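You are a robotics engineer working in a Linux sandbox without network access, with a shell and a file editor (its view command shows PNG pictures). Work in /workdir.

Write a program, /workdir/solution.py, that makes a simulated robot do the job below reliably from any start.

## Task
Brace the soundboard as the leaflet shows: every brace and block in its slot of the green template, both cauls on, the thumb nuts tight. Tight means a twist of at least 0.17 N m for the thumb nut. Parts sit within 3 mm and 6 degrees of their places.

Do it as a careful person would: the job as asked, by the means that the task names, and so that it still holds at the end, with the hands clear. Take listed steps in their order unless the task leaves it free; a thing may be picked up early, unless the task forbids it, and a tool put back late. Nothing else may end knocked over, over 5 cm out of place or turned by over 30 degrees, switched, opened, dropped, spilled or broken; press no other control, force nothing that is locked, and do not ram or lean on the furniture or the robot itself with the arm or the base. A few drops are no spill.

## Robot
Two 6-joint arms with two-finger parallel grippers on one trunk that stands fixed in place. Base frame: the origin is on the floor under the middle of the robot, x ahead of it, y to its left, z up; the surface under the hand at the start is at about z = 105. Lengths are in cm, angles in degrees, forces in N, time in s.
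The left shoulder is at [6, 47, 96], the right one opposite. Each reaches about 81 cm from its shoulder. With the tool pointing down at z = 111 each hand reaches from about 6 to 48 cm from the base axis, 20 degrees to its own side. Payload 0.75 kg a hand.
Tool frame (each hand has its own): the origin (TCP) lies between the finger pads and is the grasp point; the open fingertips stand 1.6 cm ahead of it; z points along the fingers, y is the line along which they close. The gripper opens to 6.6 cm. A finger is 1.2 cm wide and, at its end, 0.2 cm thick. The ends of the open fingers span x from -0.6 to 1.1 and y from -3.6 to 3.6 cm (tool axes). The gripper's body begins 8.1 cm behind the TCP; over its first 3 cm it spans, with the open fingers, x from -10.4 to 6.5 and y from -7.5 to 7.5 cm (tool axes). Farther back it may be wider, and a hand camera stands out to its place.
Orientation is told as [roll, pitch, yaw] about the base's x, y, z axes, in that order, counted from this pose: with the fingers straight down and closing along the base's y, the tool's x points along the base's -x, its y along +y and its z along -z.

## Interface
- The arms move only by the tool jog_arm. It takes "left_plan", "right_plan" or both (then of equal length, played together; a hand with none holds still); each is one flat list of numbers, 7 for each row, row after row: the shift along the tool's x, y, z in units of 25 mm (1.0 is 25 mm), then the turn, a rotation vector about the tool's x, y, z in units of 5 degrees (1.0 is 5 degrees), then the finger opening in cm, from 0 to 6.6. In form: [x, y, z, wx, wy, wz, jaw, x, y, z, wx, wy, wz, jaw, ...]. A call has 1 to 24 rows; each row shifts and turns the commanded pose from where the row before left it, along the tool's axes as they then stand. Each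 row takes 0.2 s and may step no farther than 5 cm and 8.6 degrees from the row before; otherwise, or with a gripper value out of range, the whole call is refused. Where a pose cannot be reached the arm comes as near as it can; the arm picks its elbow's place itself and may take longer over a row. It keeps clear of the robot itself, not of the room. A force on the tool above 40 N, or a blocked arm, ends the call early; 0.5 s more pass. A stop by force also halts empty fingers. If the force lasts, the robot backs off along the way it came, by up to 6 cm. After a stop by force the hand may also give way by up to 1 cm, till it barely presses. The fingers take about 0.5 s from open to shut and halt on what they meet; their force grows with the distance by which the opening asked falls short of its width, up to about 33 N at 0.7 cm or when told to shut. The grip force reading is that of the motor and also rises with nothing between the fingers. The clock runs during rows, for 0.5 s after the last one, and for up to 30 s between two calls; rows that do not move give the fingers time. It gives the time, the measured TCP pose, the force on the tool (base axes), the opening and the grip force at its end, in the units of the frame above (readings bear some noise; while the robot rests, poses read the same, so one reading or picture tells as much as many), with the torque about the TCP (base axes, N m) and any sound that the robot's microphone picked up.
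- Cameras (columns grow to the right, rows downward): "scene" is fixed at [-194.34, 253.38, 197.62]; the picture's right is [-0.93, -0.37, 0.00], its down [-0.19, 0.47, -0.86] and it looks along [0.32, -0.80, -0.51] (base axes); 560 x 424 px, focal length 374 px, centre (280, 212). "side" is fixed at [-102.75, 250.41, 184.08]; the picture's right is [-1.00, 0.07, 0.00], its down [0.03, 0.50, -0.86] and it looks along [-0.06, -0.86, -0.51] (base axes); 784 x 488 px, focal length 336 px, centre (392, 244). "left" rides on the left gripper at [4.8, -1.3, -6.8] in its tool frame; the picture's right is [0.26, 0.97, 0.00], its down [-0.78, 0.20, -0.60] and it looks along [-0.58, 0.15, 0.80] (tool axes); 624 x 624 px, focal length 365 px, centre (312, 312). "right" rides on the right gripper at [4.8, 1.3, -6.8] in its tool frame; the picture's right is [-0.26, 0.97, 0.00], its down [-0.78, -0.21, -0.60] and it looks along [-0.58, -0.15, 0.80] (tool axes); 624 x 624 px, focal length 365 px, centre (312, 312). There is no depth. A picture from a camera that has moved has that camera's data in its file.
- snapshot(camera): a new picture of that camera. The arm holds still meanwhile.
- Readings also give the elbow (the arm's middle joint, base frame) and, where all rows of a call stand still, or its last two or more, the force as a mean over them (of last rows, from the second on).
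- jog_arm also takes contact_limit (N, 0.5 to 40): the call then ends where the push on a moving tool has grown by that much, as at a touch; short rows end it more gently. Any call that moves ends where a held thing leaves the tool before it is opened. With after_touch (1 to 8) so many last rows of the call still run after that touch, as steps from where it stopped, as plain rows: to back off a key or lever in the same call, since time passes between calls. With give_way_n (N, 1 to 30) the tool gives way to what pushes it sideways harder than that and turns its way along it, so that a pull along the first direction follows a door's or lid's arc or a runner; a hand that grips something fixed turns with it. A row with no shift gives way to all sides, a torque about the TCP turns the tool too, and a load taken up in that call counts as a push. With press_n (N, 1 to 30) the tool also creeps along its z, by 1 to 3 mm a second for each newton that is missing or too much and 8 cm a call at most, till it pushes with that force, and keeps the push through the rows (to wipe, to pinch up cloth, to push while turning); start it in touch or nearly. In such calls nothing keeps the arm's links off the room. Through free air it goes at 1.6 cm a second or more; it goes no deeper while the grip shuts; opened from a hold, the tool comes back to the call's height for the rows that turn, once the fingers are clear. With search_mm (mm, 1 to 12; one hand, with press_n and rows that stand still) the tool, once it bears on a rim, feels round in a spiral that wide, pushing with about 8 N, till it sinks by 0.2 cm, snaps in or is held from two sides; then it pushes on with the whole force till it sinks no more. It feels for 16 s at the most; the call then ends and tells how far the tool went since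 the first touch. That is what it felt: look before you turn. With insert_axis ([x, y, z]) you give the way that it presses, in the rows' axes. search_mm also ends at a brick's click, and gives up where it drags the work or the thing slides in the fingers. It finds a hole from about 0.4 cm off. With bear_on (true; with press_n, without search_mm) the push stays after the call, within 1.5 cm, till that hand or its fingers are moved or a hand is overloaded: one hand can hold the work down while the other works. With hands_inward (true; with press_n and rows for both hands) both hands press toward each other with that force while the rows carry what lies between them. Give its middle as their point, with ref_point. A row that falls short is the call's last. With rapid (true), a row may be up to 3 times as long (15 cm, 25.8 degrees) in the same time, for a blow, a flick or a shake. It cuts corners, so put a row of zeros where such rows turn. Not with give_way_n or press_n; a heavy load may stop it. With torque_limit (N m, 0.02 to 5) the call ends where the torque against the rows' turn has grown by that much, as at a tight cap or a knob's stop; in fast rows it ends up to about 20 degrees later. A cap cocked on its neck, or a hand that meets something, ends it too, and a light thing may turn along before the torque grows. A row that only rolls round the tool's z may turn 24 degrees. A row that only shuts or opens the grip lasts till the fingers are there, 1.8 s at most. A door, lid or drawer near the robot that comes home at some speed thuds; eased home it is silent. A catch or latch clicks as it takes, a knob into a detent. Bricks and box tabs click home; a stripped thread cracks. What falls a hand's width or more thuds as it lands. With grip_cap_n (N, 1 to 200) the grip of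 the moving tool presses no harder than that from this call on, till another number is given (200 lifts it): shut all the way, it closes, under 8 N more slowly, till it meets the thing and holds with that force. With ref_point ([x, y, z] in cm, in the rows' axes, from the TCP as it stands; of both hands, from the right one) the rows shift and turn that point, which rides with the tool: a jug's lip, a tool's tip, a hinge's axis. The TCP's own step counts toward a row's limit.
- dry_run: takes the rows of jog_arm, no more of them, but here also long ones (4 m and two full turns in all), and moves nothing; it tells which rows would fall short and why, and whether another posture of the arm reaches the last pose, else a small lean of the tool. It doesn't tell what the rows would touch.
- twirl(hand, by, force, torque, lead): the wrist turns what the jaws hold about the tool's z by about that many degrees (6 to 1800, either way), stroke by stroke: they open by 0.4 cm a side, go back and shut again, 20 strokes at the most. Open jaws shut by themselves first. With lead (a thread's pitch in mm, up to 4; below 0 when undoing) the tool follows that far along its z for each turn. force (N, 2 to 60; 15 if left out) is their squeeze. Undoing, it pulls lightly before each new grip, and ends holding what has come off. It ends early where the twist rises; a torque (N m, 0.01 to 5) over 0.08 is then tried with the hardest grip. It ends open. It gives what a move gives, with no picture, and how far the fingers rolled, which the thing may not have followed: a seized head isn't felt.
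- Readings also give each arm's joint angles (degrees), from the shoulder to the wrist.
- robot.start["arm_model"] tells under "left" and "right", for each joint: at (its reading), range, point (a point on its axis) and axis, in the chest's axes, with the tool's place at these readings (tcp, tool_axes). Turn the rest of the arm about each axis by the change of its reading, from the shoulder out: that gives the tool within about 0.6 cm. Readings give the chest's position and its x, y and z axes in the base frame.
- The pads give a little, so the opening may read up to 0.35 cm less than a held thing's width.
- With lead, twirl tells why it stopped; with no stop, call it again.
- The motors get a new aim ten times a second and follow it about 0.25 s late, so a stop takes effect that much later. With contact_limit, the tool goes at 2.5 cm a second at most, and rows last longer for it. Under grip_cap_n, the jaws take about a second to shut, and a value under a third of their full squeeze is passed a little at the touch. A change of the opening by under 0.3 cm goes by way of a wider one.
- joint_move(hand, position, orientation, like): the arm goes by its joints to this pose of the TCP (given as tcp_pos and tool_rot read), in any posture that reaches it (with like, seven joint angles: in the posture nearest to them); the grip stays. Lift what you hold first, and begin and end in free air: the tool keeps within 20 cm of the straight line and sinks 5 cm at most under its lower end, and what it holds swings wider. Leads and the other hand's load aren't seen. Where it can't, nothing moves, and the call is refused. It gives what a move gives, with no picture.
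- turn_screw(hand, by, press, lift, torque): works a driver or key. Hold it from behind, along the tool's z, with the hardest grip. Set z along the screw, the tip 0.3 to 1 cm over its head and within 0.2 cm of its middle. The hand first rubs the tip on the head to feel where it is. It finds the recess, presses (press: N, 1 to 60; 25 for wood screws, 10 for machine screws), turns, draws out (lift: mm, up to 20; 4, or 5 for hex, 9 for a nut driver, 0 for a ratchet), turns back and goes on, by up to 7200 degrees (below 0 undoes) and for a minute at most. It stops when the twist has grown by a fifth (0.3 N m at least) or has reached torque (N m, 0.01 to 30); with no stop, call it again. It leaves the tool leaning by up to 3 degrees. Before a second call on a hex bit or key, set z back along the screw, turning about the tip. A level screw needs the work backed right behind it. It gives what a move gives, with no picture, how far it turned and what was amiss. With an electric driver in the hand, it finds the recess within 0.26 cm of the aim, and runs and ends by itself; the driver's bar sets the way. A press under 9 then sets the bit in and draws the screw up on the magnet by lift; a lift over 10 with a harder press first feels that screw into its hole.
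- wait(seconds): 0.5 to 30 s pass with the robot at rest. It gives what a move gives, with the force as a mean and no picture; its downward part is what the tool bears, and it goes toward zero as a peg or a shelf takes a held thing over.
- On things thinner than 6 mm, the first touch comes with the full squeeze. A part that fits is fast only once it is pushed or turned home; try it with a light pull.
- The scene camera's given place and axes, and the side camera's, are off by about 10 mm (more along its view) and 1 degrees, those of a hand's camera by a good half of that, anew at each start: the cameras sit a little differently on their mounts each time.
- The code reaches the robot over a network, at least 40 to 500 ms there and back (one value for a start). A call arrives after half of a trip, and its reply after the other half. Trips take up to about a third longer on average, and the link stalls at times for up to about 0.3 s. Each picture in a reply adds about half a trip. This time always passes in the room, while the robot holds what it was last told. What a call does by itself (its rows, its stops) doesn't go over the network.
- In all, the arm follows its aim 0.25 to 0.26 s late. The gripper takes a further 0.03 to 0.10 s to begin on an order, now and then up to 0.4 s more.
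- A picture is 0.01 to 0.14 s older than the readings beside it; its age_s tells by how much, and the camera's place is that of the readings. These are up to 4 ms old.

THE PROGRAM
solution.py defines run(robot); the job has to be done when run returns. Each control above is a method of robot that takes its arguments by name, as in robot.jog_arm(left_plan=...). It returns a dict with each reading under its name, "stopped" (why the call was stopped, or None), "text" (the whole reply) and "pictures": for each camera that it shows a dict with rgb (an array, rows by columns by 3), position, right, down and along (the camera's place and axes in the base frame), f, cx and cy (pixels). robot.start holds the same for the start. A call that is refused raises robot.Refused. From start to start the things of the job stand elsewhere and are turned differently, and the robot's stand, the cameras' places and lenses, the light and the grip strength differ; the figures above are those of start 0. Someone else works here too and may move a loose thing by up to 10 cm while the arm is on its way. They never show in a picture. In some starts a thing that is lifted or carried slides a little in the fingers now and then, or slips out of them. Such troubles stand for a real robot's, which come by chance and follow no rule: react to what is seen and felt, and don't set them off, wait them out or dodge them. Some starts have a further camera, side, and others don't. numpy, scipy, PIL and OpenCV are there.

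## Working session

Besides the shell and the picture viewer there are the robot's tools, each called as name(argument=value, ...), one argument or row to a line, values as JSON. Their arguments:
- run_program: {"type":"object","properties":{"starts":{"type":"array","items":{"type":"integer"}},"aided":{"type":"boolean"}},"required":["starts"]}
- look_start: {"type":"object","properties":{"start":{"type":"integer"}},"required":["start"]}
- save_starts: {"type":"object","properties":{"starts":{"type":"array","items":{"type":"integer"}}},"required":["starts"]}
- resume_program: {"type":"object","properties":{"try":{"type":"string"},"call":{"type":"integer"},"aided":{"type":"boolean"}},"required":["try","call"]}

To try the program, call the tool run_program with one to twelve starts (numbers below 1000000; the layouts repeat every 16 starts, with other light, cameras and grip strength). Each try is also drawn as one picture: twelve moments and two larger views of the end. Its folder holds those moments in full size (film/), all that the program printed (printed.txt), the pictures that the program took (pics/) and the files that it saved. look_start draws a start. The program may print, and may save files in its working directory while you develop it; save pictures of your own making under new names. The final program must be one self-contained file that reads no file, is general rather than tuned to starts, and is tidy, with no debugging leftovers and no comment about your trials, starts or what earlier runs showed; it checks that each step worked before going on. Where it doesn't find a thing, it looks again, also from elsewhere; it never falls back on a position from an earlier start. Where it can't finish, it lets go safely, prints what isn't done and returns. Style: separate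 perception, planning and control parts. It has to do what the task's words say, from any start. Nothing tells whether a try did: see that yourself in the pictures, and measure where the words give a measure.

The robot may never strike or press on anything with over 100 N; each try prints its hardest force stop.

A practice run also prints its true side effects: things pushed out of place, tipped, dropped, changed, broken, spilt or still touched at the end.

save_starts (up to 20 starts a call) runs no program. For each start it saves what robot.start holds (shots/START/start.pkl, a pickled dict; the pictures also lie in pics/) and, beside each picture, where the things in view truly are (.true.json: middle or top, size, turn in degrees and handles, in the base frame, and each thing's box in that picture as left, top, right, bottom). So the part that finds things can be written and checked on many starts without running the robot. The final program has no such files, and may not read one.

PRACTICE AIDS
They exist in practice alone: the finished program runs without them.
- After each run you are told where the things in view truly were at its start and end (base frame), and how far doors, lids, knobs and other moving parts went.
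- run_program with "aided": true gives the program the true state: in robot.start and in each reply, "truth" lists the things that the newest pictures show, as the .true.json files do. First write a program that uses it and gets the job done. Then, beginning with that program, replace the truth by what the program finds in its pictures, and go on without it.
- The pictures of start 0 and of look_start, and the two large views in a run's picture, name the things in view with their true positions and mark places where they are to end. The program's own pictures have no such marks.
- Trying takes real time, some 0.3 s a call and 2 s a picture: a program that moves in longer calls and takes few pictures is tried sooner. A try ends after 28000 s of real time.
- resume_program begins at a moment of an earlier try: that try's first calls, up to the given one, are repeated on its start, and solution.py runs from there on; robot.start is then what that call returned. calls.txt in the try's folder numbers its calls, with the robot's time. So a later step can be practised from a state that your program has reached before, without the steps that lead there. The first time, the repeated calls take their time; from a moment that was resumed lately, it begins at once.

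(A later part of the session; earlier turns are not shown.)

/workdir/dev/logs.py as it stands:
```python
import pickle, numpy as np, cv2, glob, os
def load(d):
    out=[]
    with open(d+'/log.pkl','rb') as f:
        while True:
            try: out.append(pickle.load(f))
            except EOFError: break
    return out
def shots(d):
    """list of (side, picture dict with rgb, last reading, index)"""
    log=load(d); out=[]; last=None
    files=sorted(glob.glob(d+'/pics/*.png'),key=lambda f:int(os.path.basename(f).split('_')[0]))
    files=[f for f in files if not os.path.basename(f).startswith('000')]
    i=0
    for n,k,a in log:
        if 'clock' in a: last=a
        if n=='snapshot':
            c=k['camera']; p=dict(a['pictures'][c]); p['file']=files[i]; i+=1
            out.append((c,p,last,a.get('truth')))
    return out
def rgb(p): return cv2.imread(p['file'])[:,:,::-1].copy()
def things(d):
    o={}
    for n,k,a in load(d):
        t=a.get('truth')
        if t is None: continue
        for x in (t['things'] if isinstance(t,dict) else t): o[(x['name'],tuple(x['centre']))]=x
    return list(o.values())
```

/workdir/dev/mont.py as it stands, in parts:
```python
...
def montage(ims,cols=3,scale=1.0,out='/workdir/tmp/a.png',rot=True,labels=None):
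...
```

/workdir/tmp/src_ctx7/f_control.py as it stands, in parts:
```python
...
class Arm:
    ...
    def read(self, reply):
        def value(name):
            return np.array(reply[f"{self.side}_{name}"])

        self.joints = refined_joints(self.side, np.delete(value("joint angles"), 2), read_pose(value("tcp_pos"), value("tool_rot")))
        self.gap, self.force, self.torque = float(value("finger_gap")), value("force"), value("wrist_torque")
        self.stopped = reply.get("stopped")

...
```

```bash
cd /workdir/dev; cat t_tr.py; cat mont.py; cat rv.py; sed -n '/DUMP p0/,/DUMP s1/p' ../runs/032_start42/notes.txt | grep -E "  pic|work|confirm" | awk '{printf "%s %s; ", $1,$2}'; ls ../runs/032_start42/pics | head -100 | grep png | tr '\n' ' '
```

```text
import sys
from logs import *
L=load('../runs/'+sys.argv[1]); name=sys.argv[2]; a,b=int(sys.argv[3]),int(sys.argv[4]); last=None
for i in range(a,min(b,len(L))):
    n,k,r=L[i]
    t=[x for x in r.get('truth') or [] if name in x['name']]
    s=' '.join('%s y%d t%d %s'%(x['centre'],x['yaw'],x['tilt'],x['foot_top_z']) for x in t)
    if s!=last: print(i,n[:4],s)
    last=s
import cv2, numpy as np
def montage(ims,cols=3,scale=1.0,out='/workdir/tmp/a.png',rot=True,labels=None):
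    o=[]
    for i,im in enumerate(ims):
        if isinstance(im,str): im=cv2.imread(im)
        if rot: im=cv2.rotate(im,cv2.ROTATE_180)
        if scale!=1: im=cv2.resize(im,None,fx=scale,fy=scale,interpolation=cv2.INTER_AREA if scale<1 else cv2.INTER_CUBIC)
        im=np.ascontiguousarray(im)
        cv2.putText(im,str(labels[i] if labels is not None else i),(3,14),0,0.5,(0,255,255),1,cv2.LINE_AA)
        o.append(im)
    while len(o)%cols: o.append(o[0]*0)
    cv2.imwrite(out,np.vstack([np.hstack(o[i:i+cols]) for i in range(0,len(o),cols)]))
"""views of a finished run, located with a dumped calibration"""
from off import *
from mont import *
import pickle,glob,os
_c=os.getcwd(); os.chdir('/workdir/tmp'); exec(open('/workdir/dev/x.py').read()); os.chdir(_c)
def run_views(d,pk,which=None):
    sc=Scene(); restore_scene(sc,pickle.load(open(d+'/'+pk+'.pkl','rb')))
    files=sorted(glob.glob(d+'/pics/*.png'),key=lambda f:int(os.path.basename(f).split('_')[0])); snaps=[]; last=None
    for n,k,a in load(d):
        if 'clock' in a: last=a
        if n=='snapshot': snaps.append((k['camera'],dict(a['pictures'][k['camera']]),last))
    V=[]
    for i,((side,p,last),f) in enumerate(zip(snaps,files[-len(snaps):])):
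        if which is not None and i not in which and i-len(snaps) not in which: continue
        p['file']=f; v=mkview(side,p,last); sc.locate(v); v.file=f; V.append(v)
    return sc,V
def draw(v,kind,at,im=None,col=(255,0,0),k=1,**kw):
    im=cv2.resize(v.rgb[:,:,::-1],None,fx=k,fy=k,interpolation=cv2.INTER_CUBIC) if im is None else im
    pts=part_edges(v,kind,at,**kw)[0]
    for q in v.project(carry(at,pts)): cv2.circle(im,tuple(np.round(q*k-.5).astype(int)),1,col,-1)
    return im
def crop(im,c,h,k=1):
    x,y=np.round(np.array(c)*k).astype(int); h=int(h*k); im=cv2.copyMakeBorder(im,h,h,h,h,0); x=np.clip(x,0,im.shape[1]-2*h); y=np.clip(y,0,im.shape[0]-2*h)
    return im[y:y+2*h,x:x+2*h]
import off as _o; _o.say=lambda *a:print(*a); _o.f6=f6
pic 83; pic 85; pic 87; pick miss; pic 94; work7 -0.04; pic 101; pic 103; pick miss; pic 109; work35 0.02; work28 0.02; work28 0.17; work28 -0.10; work16 -0.24; work28 -0.21; work16 -0.21; work28 -0.13; work16 -0.18; work28 -0.13; work16 -0.14; pic 133; confirm 0.71; pic 135; confirm 0.73; pic 137; pick miss; work28 -0.01; pic 147; confirm 0.44; pic 149; confirm 0.46; pic 151; pick miss; work28 -0.00; work16 -0.04; work28 -0.06; work16 0.14; work28 -0.03; work16 0.33; work28 -0.04; work16 -0.40; pic 173; confirm 0.48; pic 175; confirm 0.59; pic 177; pic 179; pick miss; pic 186; work35 -0.10; work28 0.27; work28 0.23; work28 0.07; work16 0.19; work28 -0.07; work16 0.17; work28 -0.01; work16 0.19; work28 0.00; work16 0.06; pic 210; confirm inf; pic 212; confirm inf; pic 214; pick miss; 000_left.png 000_right.png 000_scene.png 000_side.png 009_left.png 012_left.png 014_left.png 017_left.png 022_right.png 025_right.png 027_right.png 030_right.png 034_right.png 036_right.png 039_right.png 041_right.png 045_left.png 048_left.png 050_left.png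 053_left.png 056_left.png 077_left.png 080_left.png 084_left.png 091_left.png 104_left.png 106_left.png 109_left.png 111_left.png 119_left.png 128_right.png 130_right.png 137_right.png 165_right.png 168_right.png 170_right.png 181_right.png 183_right.png 185_right.png 210_right.png 212_right.png 215_right.png 217_right.png 224_right.png 251_right.png 253_right.png 255_right.png 268_left.png 270_left.png 273_right.png 
```

```bash
cd /workdir/dev; python t_tr.py 032_start42 "upper cross" 108 150 | cut -c1-150; python t_tr.py 032_start42 "lower cross" 70 150| cut -c1-150;  python t_tr.py 032_start42 "board" 70 150| cut -c1-150; python -c "
from mont import *
montage(['../runs/032_start42/pics/%s_right.png'%n for n in ('165','168')],cols=2,scale=1.4)"
```

```text
108 jog_ [45.1, 1.6, 85.8] y-136 t0 [84.9, 86.6]
109 snap [45.1, 1.6, 85.7] y-136 t0 [84.9, 86.6]
110 jog_ [45.0, 1.7, 84.9] y-136 t1 [84.0, 85.8]
111 jog_ [45.1, 2.0, 84.6] y-135 t0 [83.7, 85.5]
112 jog_ [45.0, 1.8, 84.0] y-135 t0 [83.2, 84.9]
113 jog_ [45.0, 1.8, 83.7] y-135 t1 [82.8, 84.7]
114 jog_ [45.0, 1.8, 83.7] y-135 t0 [82.9, 84.6]
115 jog_ [45.0, 1.9, 83.6] y-135 t0 [82.7, 84.4]
116 jog_ [44.9, 1.7, 83.6] y-135 t0 [82.7, 84.4]
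117 jog_ [45.1, 1.9, 83.6] y-135 t0 [82.8, 84.4]
118 jog_ [45.1, 1.8, 83.6] y-135 t1 [82.7, 84.5]
119 jog_ [45.3, 1.8, 83.6] y-136 t2 [82.3, 84.9]
120 jog_ [45.1, 1.7, 83.7] y-136 t3 [82.3, 85.2]
121 jog_ [45.1, 1.6, 83.7] y-136 t3 [82.3, 85.0]
122 jog_ [45.2, 1.9, 83.8] y-135 t3 [82.3, 85.2]
123 jog_ [45.0, 1.7, 83.9] y-136 t3 [82.3, 85.5]
124 jog_ [45.0, 1.7, 83.9] y-136 t4 [82.3, 85.5]
125 jog_ [45.1, 1.9, 83.8] y-135 t3 [82.3, 85.3]
126 jog_ [45.1, 1.8, 83.9] y-136 t4 [82.3, 85.5]
127 jog_ [45.0, 1.7, 83.9] y-135 t4 [82.3, 85.5]
128 jog_ [45.1, 1.9, 83.8] y-135 t3 [82.3, 85.3]
129 jog_ [45.1, 1.9, 83.9] y-135 t3 [82.4, 85.3]
130 jog_ [45.2, 2.0, 83.6] y-135 t1 [82.7, 84.6]
140 jog_ [45.2, 1.9, 83.7] y-135 t1 [82.8, 84.5]
141 jog_ [45.2, 2.0, 83.5] y-136 t0 [82.7, 84.3]
142 jog_ [45.2, 1.9, 83.5] y-135 t1 [82.6, 84.4]
144 jog_ [45.2, 1.9, 83.5] y-136 t0 [82.7, 84.3]
70 jog_ [41.0, 2.3, 84.6] y-46 t0 [83.8, 85.4]
71 snap [41.0, 2.4, 84.6] y-46 t0 [83.8, 85.4]
72 jog_ [42.2, 2.5, 84.3] y-45 t0 [83.5, 85.1]
73 jog_ [42.2, 2.5, 83.5] y-45 t0 [82.7, 84.3]
74 jog_ [41.2, 2.5, 83.9] y-46 t0 [83.0, 84.7]
75 jog_ [41.2, 2.6, 83.3] y-45 t0 [82.5, 84.2]
76 jog_ [41.3, 2.5, 83.1] y-46 t0 [82.3, 83.9]
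111 jog_ [41.3, 2.5, 83.1] y-45 t3 [82.3, 83.9]
112 jog_ [41.2, 2.5, 83.1] y-46 t4 [82.3, 83.9]
113 jog_ [41.0, 2.4, 83.2] y-46 t26 [82.3, 84.1]
114 jog_ [41.0, 2.4, 83.2] y-46 t28 [82.3, 84.1]
115 jog_ [40.8, 2.3, 83.2] y-46 t89 [82.7, 83.6]
116 jog_ [40.7, 2.2, 83.2] y-46 t89 [82.7, 83.6]
117 jog_ [40.9, 2.3, 83.1] y-46 t88 [82.7, 83.6]
118 jog_ [40.9, 2.3, 83.1] y-46 t87 [82.6, 83.6]
119 jog_ [41.1, 2.3, 83.1] y-46 t80 [82.5, 83.7]
120 jog_ [40.9, 2.3, 83.1] y-46 t75 [82.4, 83.8]
121 jog_ [41.0, 2.2, 83.1] y-46 t76 [82.5, 83.8]
122 jog_ [41.1, 2.4, 83.1] y-46 t60 [82.3, 83.8]
123 jog_ [41.1, 2.4, 83.2] y-46 t36 [82.3, 84.1]
124 jog_ [41.1, 2.3, 83.2] y-46 t36 [82.3, 84.1]
125 jog_ [41.0, 2.4, 83.1] y-46 t63 [82.3, 83.9]
126 jog_ [41.1, 2.4, 83.2] y-46 t38 [82.3, 84.1]
127 jog_ [41.1, 2.3, 83.2] y-46 t39 [82.2, 84.1]
128 jog_ [41.0, 2.4, 83.1] y-46 t57 [82.3, 83.9]
129 jog_ [41.0, 2.3, 83.1] y-45 t59 [82.3, 84.0]
130 jog_ [41.0, 2.4, 83.1] y-46 t57 [82.3, 83.9]
140 jog_ [41.1, 2.3, 83.1] y-46 t59 [82.3, 83.9]
141 jog_ [41.0, 2.4, 83.1] y-46 t73 [82.4, 83.8]
142 jog_ [41.0, 2.4, 83.1] y-46 t72 [82.4, 83.8]
143 jog_ [41.0, 2.4, 83.1] y-46 t73 [82.4, 83.8]
144 jog_ [41.0, 2.4, 83.1] y-46 t72 [82.4, 83.8]
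70 jog_ [43.5, 1.7, 83.3] y-91 t0 [80.0, 86.5]
83 snap 
87 snap [43.5, 1.7, 83.3] y-91 t0 [80.0, 86.5]
99 jog_ 
100 jog_ [43.5, 1.7, 83.3] y-91 t0 [80.0, 86.5]
101 snap 
103 snap [43.5, 1.7, 83.3] y-91 t0 [80.0, 86.5]
```

View /workdir/tmp/a.png

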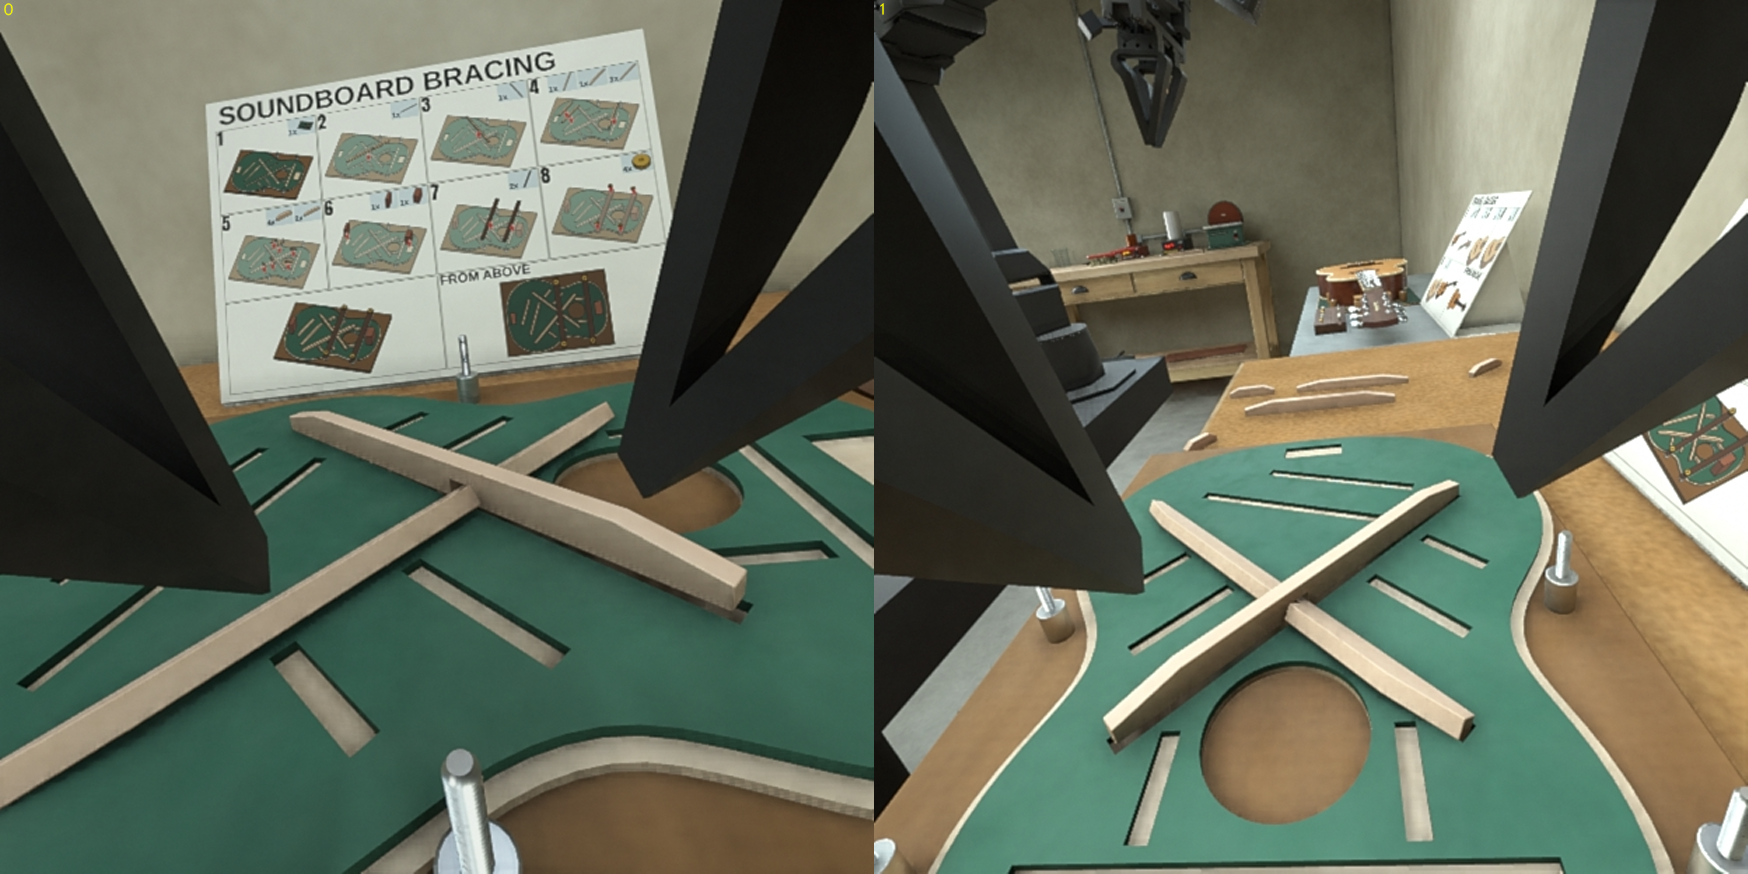

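```bash
cd /workdir/dev; cat > t_x.py <<'E'
import sys,glob,re
from logs import *
for d in sorted(glob.glob('../runs/0[23]*')):
    try: N=open(d+'/notes.txt').read()
    except: continue
    if 'carry upper' not in N and 'upper' not in N: continue
    try: L=load(d)
    except: continue
    out=[];on=False
    for i,(n,k,r) in enumerate(L):
        T=r.get('truth') or []
        u=[x for x in T if 'upper cross' in x['name']]; l=[x for x in T if 'lower cross' in x['name']]
        if not u or not l or n!='jog_arm': continue
        u,l=u[0],l[0]
        if np.hypot(u['centre'][0]-l['centre'][0],u['centre'][1]-l['centre'][1])<5 and u['foot_top_z'][0]<84.3 and l['centre'][2]>82.5:
            s='%.1f/%d'%(u['centre'][2]-.8,l['tilt'])
            if not out or out[-1]!=s: out.append(s)
    if out: print(d[8:],' '.join(out[:22]))
E
python t_x.py
```

```text
021_start0 84.1/1 83.6/1 82.8/1 83.0/0 82.8/37 82.9/47 82.6/70
021_start12 83.8/1 83.3/1 82.7/1 82.9/60 82.7/62 82.8/43 82.9/64 82.8/44 82.7/70
021_start2 84.1/1 83.9/1 84.0/1
023_start0 83.9/0 83.6/0 83.1/0 83.2/0 82.9/33 83.0/38 82.8/62 83.0/63 82.7/62 83.0/64 82.7/61 83.0/49 82.7/61 82.8/57 82.7/59
023_start2 84.2/10 84.3/1 83.3/1 83.5/1 83.2/2 83.5/1 83.2/3 83.5/1 83.0/1 83.1/0 83.0/1 83.1/2 83.0/1 83.2/0 83.0/0 83.2/0 83.0/1
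023_start7 83.9/7 83.9/1 83.7/7 84.0/0 83.1/0 82.3/0 82.3/1 82.3/0
023_start9 83.3/1 83.5/2 83.1/0 82.7/0 83.0/1 82.5/0 82.3/1 82.3/0
025_start0 84.3/1 83.5/1 83.4/1 83.5/1 84.3/4 84.2/3 84.4/0 83.5/0 83.4/0 83.5/0 84.7/0 83.5/0 83.4/2 83.7/0 84.2/0 83.6/90 83.5/91 83.7/90 83.6/90
025_start2 84.0/1 84.8/0 83.3/57 82.8/43 82.9/45 84.0/46 84.1/46 83.2/54 82.8/39 83.0/44 84.2/44 84.9/44 84.4/44 83.3/61 82.8/43 84.3/49 84.8/49 84.5/49 83.3/59 82.9/38 82.9/37 82.9/38
025_start7 83.8/0 84.0/0 84.3/0 83.5/1 83.8/0 84.7/4 84.9/0 86.4/0 85.0/0 85.5/0 83.9/13 83.7/7 84.6/0 84.7/6 84.6/4 84.3/2 84.5/8 84.6/1 83.5/1
025_start9 84.0/3 84.1/1 84.3/1 83.3/60 83.3/62 83.3/61 83.8/63 84.4/63 82.8/88 82.7/83 82.7/82 84.2/64 84.5/64 83.6/84 83.5/91 83.7/90 84.1/90 84.9/90 84.3/90 83.6/90 83.5/93 83.9/90
026_start0 84.2/0 84.1/0 83.5/0 83.4/1 83.1/0 83.0/0 82.7/0 82.3/0
029_start16 83.8/1 83.6/0 83.4/1 83.0/0 83.0/28 82.9/49 82.8/55 82.8/60 83.4/60 83.4/61 83.5/66 83.3/60 83.2/51 82.8/64 82.8/68 82.7/75 83.7/59 83.7/73 83.9/74 83.7/77 83.3/65 82.9/90
029_start18 83.9/0 83.8/0 84.0/0 83.0/0 82.3/0
029_start22 83.9/0 84.1/0 84.0/0 83.5/9 83.2/2 83.1/0 83.3/3 83.3/4 85.5/0 84.0/1 84.1/1 84.0/1 84.0/0 84.4/0 84.1/2 84.1/5 83.1/2 83.1/0 84.0/1 83.9/6 83.9/3 83.8/5
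029_start24 83.8/1 83.7/3 83.2/54 82.9/41 82.9/44 82.8/42 82.9/58 83.6/90 83.7/90 83.6/91 83.6/90 83.6/91 83.8/90
030_start32 84.0/0 83.5/0 83.1/0 83.0/1 82.8/60 82.8/61 82.8/60 82.7/61 82.7/67 82.7/68 82.7/65 82.7/68 82.7/69 82.7/67 82.7/68 82.7/70 82.6/71 82.6/73 82.7/74 82.7/73 82.6/74 84.3/67
030_start35 83.7/0 83.3/0 82.9/0 82.7/0 82.3/0
030_start39 83.6/0 83.1/0 82.6/0 82.4/0 82.3/0
030_start41 84.0/0 84.3/0 83.8/6 83.2/0 83.2/1 83.0/2 83.0/5 82.8/4 82.7/0 82.5/0 82.3/0 82.3/1 82.3/0
032_start32 83.6/16 83.2/0 83.1/7 82.7/0 82.5/0 82.3/0
032_start35 83.6/5 83.2/0 82.7/0 82.6/0 82.3/0
032_start39 83.7/10 83.4/0 83.1/0 83.0/0 82.7/0 82.6/0 82.4/0 82.3/0
032_start42 84.1/0 83.8/3 83.2/4 82.9/26 82.9/28 82.8/89 82.8/88 82.8/87 82.8/80 82.9/75 82.9/76 83.0/60 83.1/36 83.0/63 83.1/38 83.1/39 83.0/57 83.1/59 82.8/57 82.9/59 82.7/73 82.7/72
```

```bash
cd /workdir; sed -n '/DUMP p11/,/DUMP s1/p' runs/032_start35/notes.txt | grep -v -E "  board" | cut -c1-170; cd dev; python t_tr.py 032_start35 "tail" 404 445 | cut -c1-150
```

```text
DUMP p11 call 404 clock 718.4
 berth 12 None
  pic 406
 carry tail block 65.31 -49.25 83.25 r(u0 l40) t 722.0
  pic 409
  track ('0.07 -0.45 0.62', '0.01 0.01 0.44', '0.57')
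  pick miss -0.04 -0.08 -0.01 gap 4.91 after -0.18 -0.17 0.01
  pic 417
  hold None [0.01 0.68 0.36 2.49 0.22 -0.23 | 0.86]
   work7 -0.28 0.25 0.05 0.64 0.48 -0.30 [ 0.4  2.  11.6] T 82.7/1
   hover -0.09 0.28 -0.38
   hover -0.03 0.26 -0.42
   hover -0.08 0.13 -0.01
   sway (0.25, 0.25, 0) 0.6
   work35 0.01 -0.07 -0.03 0.04 0.17 -0.11 [-1.1 -2.2  5. ] T 82.3/2
  pic 429
  inplace 1 -0.19 -0.00 -0.31 0.19 -0.36 0.27 rise 0.33 doubt 0.06 a 0.27
  confirm inf TRUE foot 82.4 tilt 75
  pic 431
  inplace 2 -0.20 0.01 -0.32 0.22 0.05 0.40 rise 0.32 doubt 0.04 a 0.28
  confirm inf TRUE foot 82.4 tilt 75
  pic 434
  track ('-0.01 -0.50 -11.22', '0.03 0.02 0.50', '0.21')
 carry tail block 44.60 10.53 85.75 l(u0 l5) t 772.6
  pic 436
  track ('0.03 -0.25 -7.30', '0.02 0.01 0.44', '0.19')
  pick miss -0.02 -0.06 -0.10 gap 0.02 after 0.03 0.01 0.18
SETBACK Lost("the tail block isn't where it was") 780.2 
DUMP s1 call 441 clock 780.2
404 snap [65.4, -49.1, 83.2] y148 t0 [80.0, 86.5]
413 jog_ [65.4, -49.2, 83.3] y148 t0 [80.0, 86.5]
414 jog_ [65.3, -49.3, 84.5] y147 t0 [81.3, 87.8]
415 jog_ [44.5, 9.6, 89.1] y-92 t1 [85.9, 92.4]
416 jog_ [44.6, 9.7, 87.0] y-92 t1 [83.8, 90.3]
417 snap [44.6, 9.7, 87.0] y-92 t1 [83.7, 90.3]
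418 jog_ [44.9, 9.4, 86.2] y-92 t2 [83.0, 89.5]
419 jog_ [45.0, 9.5, 86.0] y-92 t1 [82.7, 89.2]
420 jog_ [44.9, 10.1, 86.0] y-92 t1 [82.8, 89.3]
421 jog_ [44.8, 10.1, 86.0] y-92 t1 [82.7, 89.3]
422 jog_ [44.9, 10.2, 86.4] y-92 t2 [83.1, 89.7]
423 jog_ [44.8, 10.5, 85.9] y-91 t2 [82.7, 89.2]
424 jog_ [44.8, 10.4, 85.6] y-92 t2 [82.3, 88.8]
425 jog_ [44.8, 10.5, 86.0] y-91 t2 [82.7, 89.3]
426 jog_ [44.6, 7.4, 84.3] y-86 t75 [82.4, 86.1]
```

```bash
cd /workdir/dev; cat > t_y.py <<'E'
import sys,pickle,numpy as np
from logs import *
np.set_printoptions(precision=2,suppress=True,linewidth=170)
L=load('../runs/032_start35')
for i in range(416,429):
    n,k,r=L[i]
    print(i,n,len(k.get('right_plan',[]))//7, r.get('right_tcp_pos'),r.get('right_force'),r.get('right_finger_gap'), np.round(k.get('right_plan',[0]*7)[-7:],2))
d=pickle.load(open('../runs/032_start35/s1.pkl','rb'))
R=[l for l in d['lag'] if l[0]=='right'][-16:]
for s,k,ris,q0,q,qc,aim,F,gap in R: print(k,ris.astype(int),'q-qc',q-qc,'q-aim',q-aim,gap)
print(d['arms']['right']['trim'],q)
E
python t_y.py
```

```text
416 jog_arm 2 [43.96, 10.44, 87.47] [2.8, 2.9, 2.1] 4.91 [ 0.  0.  0. -0.  0. -0.  0.]
417 snapshot 0 None None None [0 0 0 0 0 0 0]
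418 jog_arm 1 [44.25, 10.08, 86.61] [13.7, 15.5, -3.0] 4.91 [-0.39 -0.17 -0.52  0.12 -0.78 -0.13  0.  ]
419 jog_arm 7 [44.34, 10.17, 86.32] [0.4, 2.0, 11.6] 4.91 [ 0.  0. -0.  0.  0.  0.  0.]
420 jog_arm 5 [44.21, 10.75, 86.39] [1.6, 1.9, 1.5] 4.91 [ 0.05  0.    0.06 -0.    0.   -0.    0.  ]
421 jog_arm 5 [44.16, 10.76, 86.34] [2.2, 3.4, 3.1] 4.91 [ 0.05  0.    0.06 -0.    0.   -0.    0.  ]
422 jog_arm 5 [44.18, 10.88, 86.76] [1.8, 1.6, 2.5] 4.91 [ 0.05  0.    0.06 -0.    0.   -0.    0.  ]
423 jog_arm 24 [44.14, 11.18, 86.27] [8.9, 10.6, -1.1] 4.91 [-0.38 -0.21 -0.62  0.16 -0.24 -0.07  0.  ]
424 jog_arm 11 [44.08, 11.06, 85.93] [-1.1, -2.2, 5.0] 4.91 [ 0.  0.  0. -0.  0.  0.  0.]
425 jog_arm 1 [44.14, 11.15, 86.39] [3.2, 3.6, 1.5] 4.91 [-0.51 -0.14 -0.46  0.19 -0.19 -0.09  0.  ]
426 jog_arm 1 [44.23, 11.1, 86.33] [2.7, 1.4, -0.4] 6.2 [0.  0.  0.  0.  0.  0.  6.2]
427 jog_arm 6 [44.33, 11.08, 90.61] [2.6, 3.6, -4.4] 6.2 [-0.21 -0.02 -0.24  0.01 -0.    0.01  6.2 ]
428 jog_arm 5 [43.88, 6.56, 91.71] [2.1, 2.9, 2.5] 6.58 [-0.   0.   0.  -0.   0.   0.   6.6]
True [0 1 0 0 1 1] q-qc [ 0.04  0.3   0.9   0.79 -0.2  -0.66] q-aim [-0.15 -0.11  0.1   0.27 -0.17 -0.14] 6.21
True [0 1 0 0 1 1] q-qc [0.02 0.36 0.75 0.21 0.06 0.01] q-aim [-0.17 -0.05 -0.05 -0.3   0.09  0.52] 4.91
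True [0 0 0 1 1 0] q-qc [ 0.17  2.13  1.1  -0.17 -0.03  0.28] q-aim [-0.02  0.08  0.3  -0.39 -0.    0.5 ] 4.91
True [1 1 1 1 0 0] q-qc [ 0.19  0.52  0.06 -0.48  0.43  0.39] q-aim [ 0.27  0.11  0.2  -0.7   0.12  0.6 ] 4.91
True [0 0 1 1 0 0] q-qc [ 0.1   2.6   0.06 -0.7   0.38  0.45] q-aim [-0.09  0.23  0.2  -0.92  0.07  0.66] 4.91
True [0 1 1 0 1 0] q-qc [ 0.26 -0.33 -0.68  0.95 -0.23  0.63] q-aim [ 0.07 -0.74 -0.53  0.43 -0.2   0.84] 4.91
True [1 1 1 1 0 0] q-qc [-0.15  0.46  0.19 -0.37  0.31  0.09] q-aim [-0.07  0.05  0.32 -0.59 -0.01  0.3 ] 4.91
True [1 1 1 1 0 0] q-qc [-0.19  0.48  0.41 -0.24  0.27  0.09] q-aim [-0.08  0.06  0.44 -0.31 -0.04  0.22] 4.91
True [1 1 1 1 0 0] q-qc [-0.1   0.14  0.57 -0.54 -0.01  0.29] q-aim [ 0.03 -0.3   0.47 -0.52 -0.31  0.35] 4.91
True [1 1 1 1 0 0] q-qc [ 0.    0.21  0.08 -0.58  0.24  0.49] q-aim [ 0.12 -0.14 -0.16 -0.4   0.03  0.45] 4.91
True [0 0 0 0 0 0] q-qc [-0.01  1.24  0.15 -0.05  0.4  -0.2 ] q-aim [-0.02 -0.1  -0.56 -0.02  0.37 -0.1 ] 4.91
True [0 0 0 0 0 0] q-qc [ 0.01  1.24  0.17 -0.5   0.27  0.31] q-aim [-0.01 -0.1  -0.54 -0.48  0.23  0.41] 6.2
True [0 0 0 0 1 1] q-qc [ 0.12  2.72  0.53 -0.25  0.02  0.36] q-aim [-0.03  0.39 -0.65 -0.38  0.16  0.61] 6.2
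True [0 1 1 1 0 0] q-qc [ 0.19  1.15 -0.98 -0.14  0.72  0.42] q-aim [ 0.04  0.8  -1.16  0.04  0.51  0.37] 6.58
True [1 1 1 0 0 1] q-qc [-0.06  0.87 -0.91  0.6   0.75 -0.68] q-aim [ 0.06  0.52 -1.08  0.47  0.54 -0.43] 6.58
True [0 0 1 1 1 0] q-qc [ 0.42  1.02 -0.17 -0.1  -0.28  0.47] q-aim [ 0.27 -0.3  -0.08  0.07 -0.15  0.42] 6.58
[ 0.05  0.05 -0.05 -0.04  0.09 -0.08] [ 15.93 -13.83  93.76  -0.7  107.97  17.86]
```

```bash
cd /workdir; sed -n '/DUMP p10/,/DUMP p12/p' runs/032_start32/notes.txt | grep -v -E "  board|  pic " | cut -c1-130 | sed 's/\[[-0-9. ]*\] T/T/' | awk '/hover/{printf "h(%s %s %s) ",$2,$3,$4; next} /sway/{next} {print}' | head -90
```

```text
DUMP p10 call 381 clock 850.4
 berth 11 None
 carry neck block 55.57 -47.01 83.00 r(u0 l0) t 855.4
  track ('0.02 -0.04 -0.49', '0.01 0.01 0.19', '0.76')
  pick miss 0.04 0.00 0.00 gap 2.84 after 0.05 -0.09 -0.03
  hold [0.06 0.07 -0.01 0.54 -0.32 -0.29 | 0.86] [0.06 0.07 -0.01 0.56 -0.31 -0.26 | 0.85]
   work7 0.15 -0.10 0.05 -0.00 -0.15 -0.29 T 82.7/1
h(0.29 -0.12 0.04)    work35 0.24 0.23 0.31 0.61 -0.43 0.04 T 82.6/1
h(-0.13 -0.02 0.12)    work35 0.10 0.08 0.12 0.02 -0.23 -0.07 T 82.3/4
   work16 0.07 0.23 0.15 0.31 -0.34 -0.16 T 82.3/5
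   work16 0.07 0.24 0.40 0.20 -0.34 0.02 T 82.6/4
   work16 -0.08 0.21 0.15 -0.10 -0.02 -0.08 T 82.3/5
   work16 -0.04 0.22 0.19 -0.10 -0.13 0.02 T 82.3/5
   work16 -0.22 0.20 0.08 -0.09 -0.23 0.14 T 82.4/4
  hold [-0.00 -0.04 0.02 -0.15 -0.45 0.16 | 0.55] [0.24 -0.03 0.16 -0.07 -3.79 0.24 | 0.91]
   work7 0.02 0.22 0.03 0.09 -0.22 0.02 T 82.7/0
h(0.01 0.18 0.01)    work35 0.22 0.19 0.26 0.28 -0.49 -0.07 T 82.5/2
h(0.23 0.05 0.03)    work35 0.17 0.16 0.43 0.19 -0.30 -0.17 T 82.3/4
h(-0.05 0.13 -0.14)    work35 0.19 0.22 0.41 0.67 -0.71 -0.48 T 82.3/5
  hold [-0.03 -0.02 -0.00 -0.35 0.01 0.04 | 0.43] [0.17 -0.04 -0.24 -0.51 -3.51 0.07 | 0.89]
   work7 0.15 0.04 0.01 0.22 -0.39 0.01 T 82.7/0
h(-0.09 -0.02 -0.14)    work35 0.24 0.22 0.37 0.42 -0.48 -0.20 T 82.7/1
h(0.04 -0.03 -0.14)    work35 0.35 -0.17 0.36 -0.08 -0.46 -0.04 T 82.7/0
h(0.09 -0.08 -0.20)    work35 0.10 0.01 0.32 0.32 -0.38 -0.57 T 82.7/0
  hold [-0.02 -0.01 0.02 -0.15 0.49 -0.01 | 0.94] [-0.02 -0.00 0.03 -0.13 0.50 0.02 | 0.95]
   work7 0.04 -0.18 0.04 0.06 -0.09 -0.18 T 82.7/0
h(0.15 -0.18 0.05)    work35 0.09 0.13 0.46 0.46 -0.30 -0.51 T 82.3/0
h(-0.03 0.03 0.24)    work35 0.31 0.03 0.63 0.36 -0.68 -0.10 T 82.3/5
h(-0.07 0.14 0.12)    work35 0.09 0.17 0.63 0.66 -0.49 -0.33 T 82.3/4
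SETBACK Setback("the neck block didn't go into its place") 1038.0 
DUMP s2 call 444 clock 1038.0
  hold [0.08 -0.01 0.01 -0.06 -1.33 -0.29 | 0.50] [0.26 0.02 -0.46 0.19 -5.50 -0.03 | 0.83]
   work7 0.14 -0.48 0.04 -0.54 -0.22 -0.38 T 82.7/1
  track ('0.02 -0.16 -0.32', '0.01 0.01 0.27', '0.90')
 carry neck block 39.30 -11.83 85.70 r(u0 l5) t 1055.7
  track ('-0.02 -0.00 0.08', '0.01 0.01 0.17', '0.97')
  pick miss 0.00 0.07 -0.11 gap 2.92 after -0.13 0.02 -0.08
  hold [0.02 0.01 0.05 0.04 -0.25 -0.06 | 0.84] [-0.02 0.00 0.06 -0.06 0.93 -0.21 | 0.90]
   work7 -0.06 0.13 0.00 0.40 -0.25 -0.05 T 82.7/0
h(0.14 -0.02 -0.23)    work35 0.06 0.19 0.18 0.60 -0.44 -0.10 T 82.4/4
   work16 -0.07 0.24 0.18 0.50 -0.44 -0.11 T 82.3/5
   work16 -0.18 0.23 0.12 0.21 0.07 0.04 T 82.3/3
   work16 -0.12 0.23 0.10 0.32 0.16 -0.25 T 82.5/1
   work16 -0.12 0.11 -0.11 0.42 0.17 -0.43 T 82.3/0
  inplace 1 0.03 -0.12 -0.06 -0.04 -0.23 -0.41 rise 0.07 doubt 0.03 a 0.85
  confirm 0.07 TRUE foot 82.3 tilt 0
DUMP p11 call 478 clock 1109.0
 berth 12 None
 carry tail block 39.27 -46.37 83.25 r(u0 l0)>l(u0 l10) t 1115.1
  track ('0.00 0.03 -0.90', '0.01 0.01 0.23', '0.77')
  pick miss -0.02 -0.09 0.09 gap 1.68 after -0.00 -0.11 0.13
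  hold [0.14 -0.01 0.03 -0.32 -0.79 0.18 | 0.74] [0.16 -0.03 0.03 -0.53 -0.86 0.35 | 0.69]
   work7 0.13 0.01 0.02 -0.44 -0.23 0.10 T 82.7/0
  track ('-0.10 0.03 0.34', '0.01 0.01 0.33', '0.86')
 carry tail block 34.60 -3.65 85.95 l(u0 l10) t 1151.6
  track ('-0.02 0.01 -0.49', '0.01 0.01 0.19', '0.94')
  pick miss 0.07 0.00 -0.07 gap 1.68 after 0.11 0.00 0.07
  hold [0.05 0.02 0.03 -0.07 -0.00 0.44 | 0.88] [0.07 0.01 0.04 -0.11 -0.50 0.43 | 0.93]
   work7 0.02 0.14 0.04 0.08 0.24 0.17 T 82.7/0
h(0.03 0.13 0.16)    work35 -0.30 0.17 0.33 0.44 0.82 -0.39 T 82.7/1
h(-0.20 0.18 0.08)    work35 0.10 -0.05 0.10 0.24 -0.17 0.45 T 82.4/1
   work16 0.03 0.13 -0.05 0.25 -0.28 0.44 T 82.3/1
  inplace 1 -0.13 -0.10 -0.10 -0.34 0.56 -0.15 rise 0.13 doubt 0.04 a 0.90
  confirm 0.13 TRUE foot 82.3 tilt 0
DUMP p12 call 517 clock 1203.9
```

```bash
cd /workdir; sed -n '/DUMP p8/,/DUMP p9/p' runs/032_start39/notes.txt | grep -v -E "  pic " | cut -c1-130 | sed 's/\[[-0-9. ]*\] T/T/' | awk '/hover/{printf "h(%s %s %s) ",$2,$3,$4; next} /sway/{next} {print}' | head -70; grep -B6 -A3 "was blocked" runs/032_start39/notes.txt | cut -c1-150
```

```text
DUMP p8 call 300 clock 553.0
 berth 9 None
  board None None
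 carry short brace 65.74 -42.21 80.65 r(u0 l20) t 561.2
  board None None
  track ('-0.01 0.06 0.06', '0.01 0.01 0.33', '0.92')
  pick miss 0.20 0.11 0.37 gap 0.68 after 0.22 0.20 0.38
  board None None
  hold [0.03 0.01 0.08 -0.07 -0.31 -0.19 | 0.85] [0.09 0.00 0.03 -0.12 -1.11 -0.14 | 0.93]
   work7 0.02 0.03 0.07 -0.51 0.20 0.10 T 82.7/1
h(0.00 0.07 0.05)    work35 0.15 -0.16 0.32 -0.45 -0.69 -0.12 T 82.7/1
h(0.04 0.01 0.04)    work35 0.06 0.13 0.15 -0.34 0.20 0.01 T 82.5/1
   work16 -0.03 0.07 0.16 -0.61 0.51 0.19 T 82.5/1
   work16 -0.03 0.05 0.17 -0.33 0.21 -0.19 T 82.5/1
   work16 -0.03 0.12 0.14 -0.78 0.91 0.32 T 82.4/2
   work16 -0.04 0.13 0.13 -0.78 1.31 0.40 T 82.4/2
  board None None
  hold [0.07 -0.01 0.00 0.01 0.01 -0.19 | 0.86] [0.06 -0.00 0.19 0.17 -4.63 -0.09 | 0.68]
   work7 -0.05 0.06 -0.01 -0.38 0.22 0.25 T 82.7/0
h(-0.04 0.02 -0.22)    work35 0.10 0.10 0.29 -0.04 -0.48 -0.45 T 82.6/0
h(-0.15 0.05 -0.26)    work35 0.61 0.41 0.35 -0.41 0.02 0.66 T 82.7/0
h(-0.13 -0.14 0.09)    work35 0.26 -0.16 0.32 -0.61 -0.76 -0.18 T 82.7/1
  board None None
  hold [0.03 -0.01 0.00 0.06 -0.16 0.13 | 0.75] [0.14 -0.03 -0.10 0.03 -1.90 0.42 | 0.93]
   work7 -0.01 0.13 -0.12 -0.19 0.27 0.02 T 82.7/0
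h(0.01 0.06 -0.11)    work35 0.15 -0.19 0.33 -0.50 -0.51 -0.24 T 82.7/1
h(-0.04 -0.04 -0.06)    work35 0.41 0.28 0.35 -0.19 0.19 0.32 T 82.7/0
h(-0.07 -0.07 0.03)    work35 0.22 -0.15 0.32 -0.48 -0.40 -0.34 T 82.7/1
  board None None
  hold [-0.01 0.02 -0.01 0.07 0.02 -0.19 | 0.86] [0.13 0.01 0.10 -0.33 -7.20 0.11 | 0.57]
   work7 0.10 0.05 -0.02 -0.38 0.22 0.03 T 82.7/0
h(0.11 0.14 -0.08)    work35 0.26 -0.16 0.30 -0.61 -0.67 -0.37 T 82.7/1
h(-0.01 0.00 0.05)    work35 0.32 0.17 0.22 -0.39 0.33 0.25 T 82.5/3
   work16 -0.06 0.14 0.16 -0.09 0.73 -0.07 T 82.5/3
   work16 -0.06 0.14 0.17 0.10 0.43 -0.19 T 82.5/3
   work16 -0.05 0.18 0.16 -0.56 1.23 0.27 T 82.5/2
   work16 -0.04 0.19 0.14 -0.84 1.73 0.37 T 82.5/2
SETBACK Setback("the short brace didn't go into its place") 729.8 
DUMP s1 call 365 clock 729.8
  board -0.10 0.01 0.03 -0.14 -0.00 -0.12 
  hold [-0.01 -0.01 0.01 -0.03 -0.58 -0.31 | 0.59] [0.13 -0.00 -0.01 -0.00 -6.55 0.32 | 0.60]
   work7 0.10 -0.08 0.03 -0.40 0.37 0.52 T 82.7/2
  board -0.06 0.01 0.02 -0.07 0.08 -0.06 rough
  board -0.00 -0.03 -0.03 0.01 0.02 -0.01 
  track ('-0.11 -0.14 0.56', '0.02 0.01 0.49', '0.96')
 carry short brace 42.13 -16.37 83.35 r(u0 l15) t 745.7
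  board 0.05 0.03 0.00 0.01 -0.13 -0.02 
  track ('-0.04 0.01 -0.01', '0.01 0.01 0.33', '0.94')
  pick miss -0.02 -0.05 -0.03 gap 0.66 after -0.01 -0.05 -0.04
  board None None
  hold [0.07 0.01 0.07 -0.05 -0.63 0.03 | 0.96] [0.20 -0.02 -0.07 0.00 -2.36 0.16 | 0.88]
   work7 0.11 0.10 0.00 -0.35 0.49 0.23 T 82.7/0
h(-0.03 0.12 -0.29)    work35 0.22 -0.02 0.31 -0.28 -0.60 -0.38 T 82.6/1
h(0.01 0.03 -0.06)    work35 -0.04 0.07 -0.05 -0.04 0.80 0.10 T 82.3/0
  board 0.02 0.00 -0.01 -0.02 -0.03 -0.06 
  inplace 1 -0.04 -0.00 -0.02 0.37 -0.18 0.13 rise 0.03 doubt 0.09 a 0.96
  confirm 0.03 TRUE foot 82.3 tilt 0
DUMP p9 call 398 clock 786.1
   drag 0.64 -7.53 -1.18 -3.65 0.0 2.13 [10.8 25.8  0.6] [48.6, -13.5, 84.6] y0 t0 [83.9, 85.3]
   drag 0.68 -7.21 -1.33 -4.78 0.0 2.13 [ 6.7 25.3  0.6] [48.6, -13.8, 84.6] y0 t0 [83.9, 85.3]
   drag 0.61 -6.92 -1.57 -5.80 2.5 2.16 [ 3.7 26.7  0.4] [48.7, -14.1, 84.6] y0 t0 [83.9, 85.3]
   drag 0.58 -6.81 -1.95 -5.80 5.0 2.17 [ 0.6 25.5  0.2] [48.7, -14.2, 84.6] y0 t0 [83.9, 85.3]
   drag 0.52 -5.50 -1.49 -5.80 5.0 2.1 [ 2.8 25.8 -0.6] [48.8, -15.5, 84.6] y1 t0 [83.9, 85.3]
   drag 0.52 -5.48 -1.98 -5.80 7.5 2.17 [-4.2 19.6  0.2] [48.8, -15.6, 84.6] y1 t0 [83.9, 85.3]
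STOP right stopped in row 3 (right hand): the arm was blocked; the commanded pose is now the measured one
  board 0.38 0.04 0.08 -0.08 -0.93 0.86 rough
  pic 708
  board -0.05 -0.00 -0.00 -0.10 0.04 0.03 
```

```bash
cd /workdir; for s in 32 39 35 42; do echo == $s; grep -E "drag|berth [0-9]+ \[|screw|DUMP n|DUMP drawn" runs/032_start$s/notes.txt | awk '/drag/{n++; if(n==1) first=$2" "$3; last=$2" "$3" lead "$4" "$5" rock "$6; b=$0; sub(/.*\] *[\[(]+/,"",b); next} {if(n) print "   drag x" n, first, "->", last, b; n=0; print}' | cut -c1-150; done
```

```text
== 32
   drag x9 -5.60 0.01 -> -0.32 0.41 lead -1.47 -4.25 rock 0.0 51.1, -19.4, 80.7] y4 t0 [80.0, 81.4]
DUMP drawn call 59 clock 118.0
 screw 15 left 280 lean 0 t 1422.5
DUMP n0 call 664 clock 1550.4
 screw 17 right 280 lean 0 t 1597.8
DUMP n1 call 738 clock 1724.0
 screw 16 left 100 lean 40 t 1784.1
DUMP n2 call 900 clock 2076.7
 screw 18 right 100 lean 35 t 2170.3
DUMP n3 call 1043 clock 2418.4
 screw 15 left 280 lean 0 t 2424.8
DUMP n4 call 1062 clock 2452.6
 screw 17 right 280 lean 0 t 2458.2
DUMP n5 call 1076 clock 2481.3
== 39
   drag x11 -5.59 0.04 -> -0.05 0.27 lead -1.74 -5.39 rock 0.0 49.5, 1.7, 83.3], -90.0, 80.0)
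DUMP drawn call 61 clock 106.6
 screw 15 left 280 lean 0 t 1104.3
DUMP n0 call 615 clock 1213.1
 screw 17 right 280 lean 0 t 1251.8
DUMP n1 call 686 clock 1361.4
 berth 16 [49.49 -7.59  0.  ]
   drag x23 -0.06 -9.00 -> -0.05 0.86 lead -0.74 -4.89 rock 10.0 49.4, -22.0, 84.6] y2 t0 [83.9, 85.3]
 screw 16 right 80 lean 45 t 1470.8
DUMP n2 call 867 clock 1705.7
 screw 18 right 120 lean 35 t 1741.7
DUMP n3 call 969 clock 1940.1
 screw 15 right 280 lean 0 t 1940.1
DUMP n4 call 982 clock 1958.2
 screw 17 right 280 lean 0 t 1958.2
DUMP n5 call 996 clock 1981.2
== 35
   drag x9 -5.42 0.01 -> 0.10 -0.37 lead -1.31 3.43 rock 0.0 44.5, -7.9, 83.3], -91.0, 80.0)
DUMP drawn call 59 clock 96.8
== 42
   drag x11 -5.60 -0.02 -> 0.60 0.14 lead -1.51 -4.66 rock 2.5 43.9, 1.7, 83.3], -91.0, 80.0)
DUMP drawn call 60 clock 120.0
```

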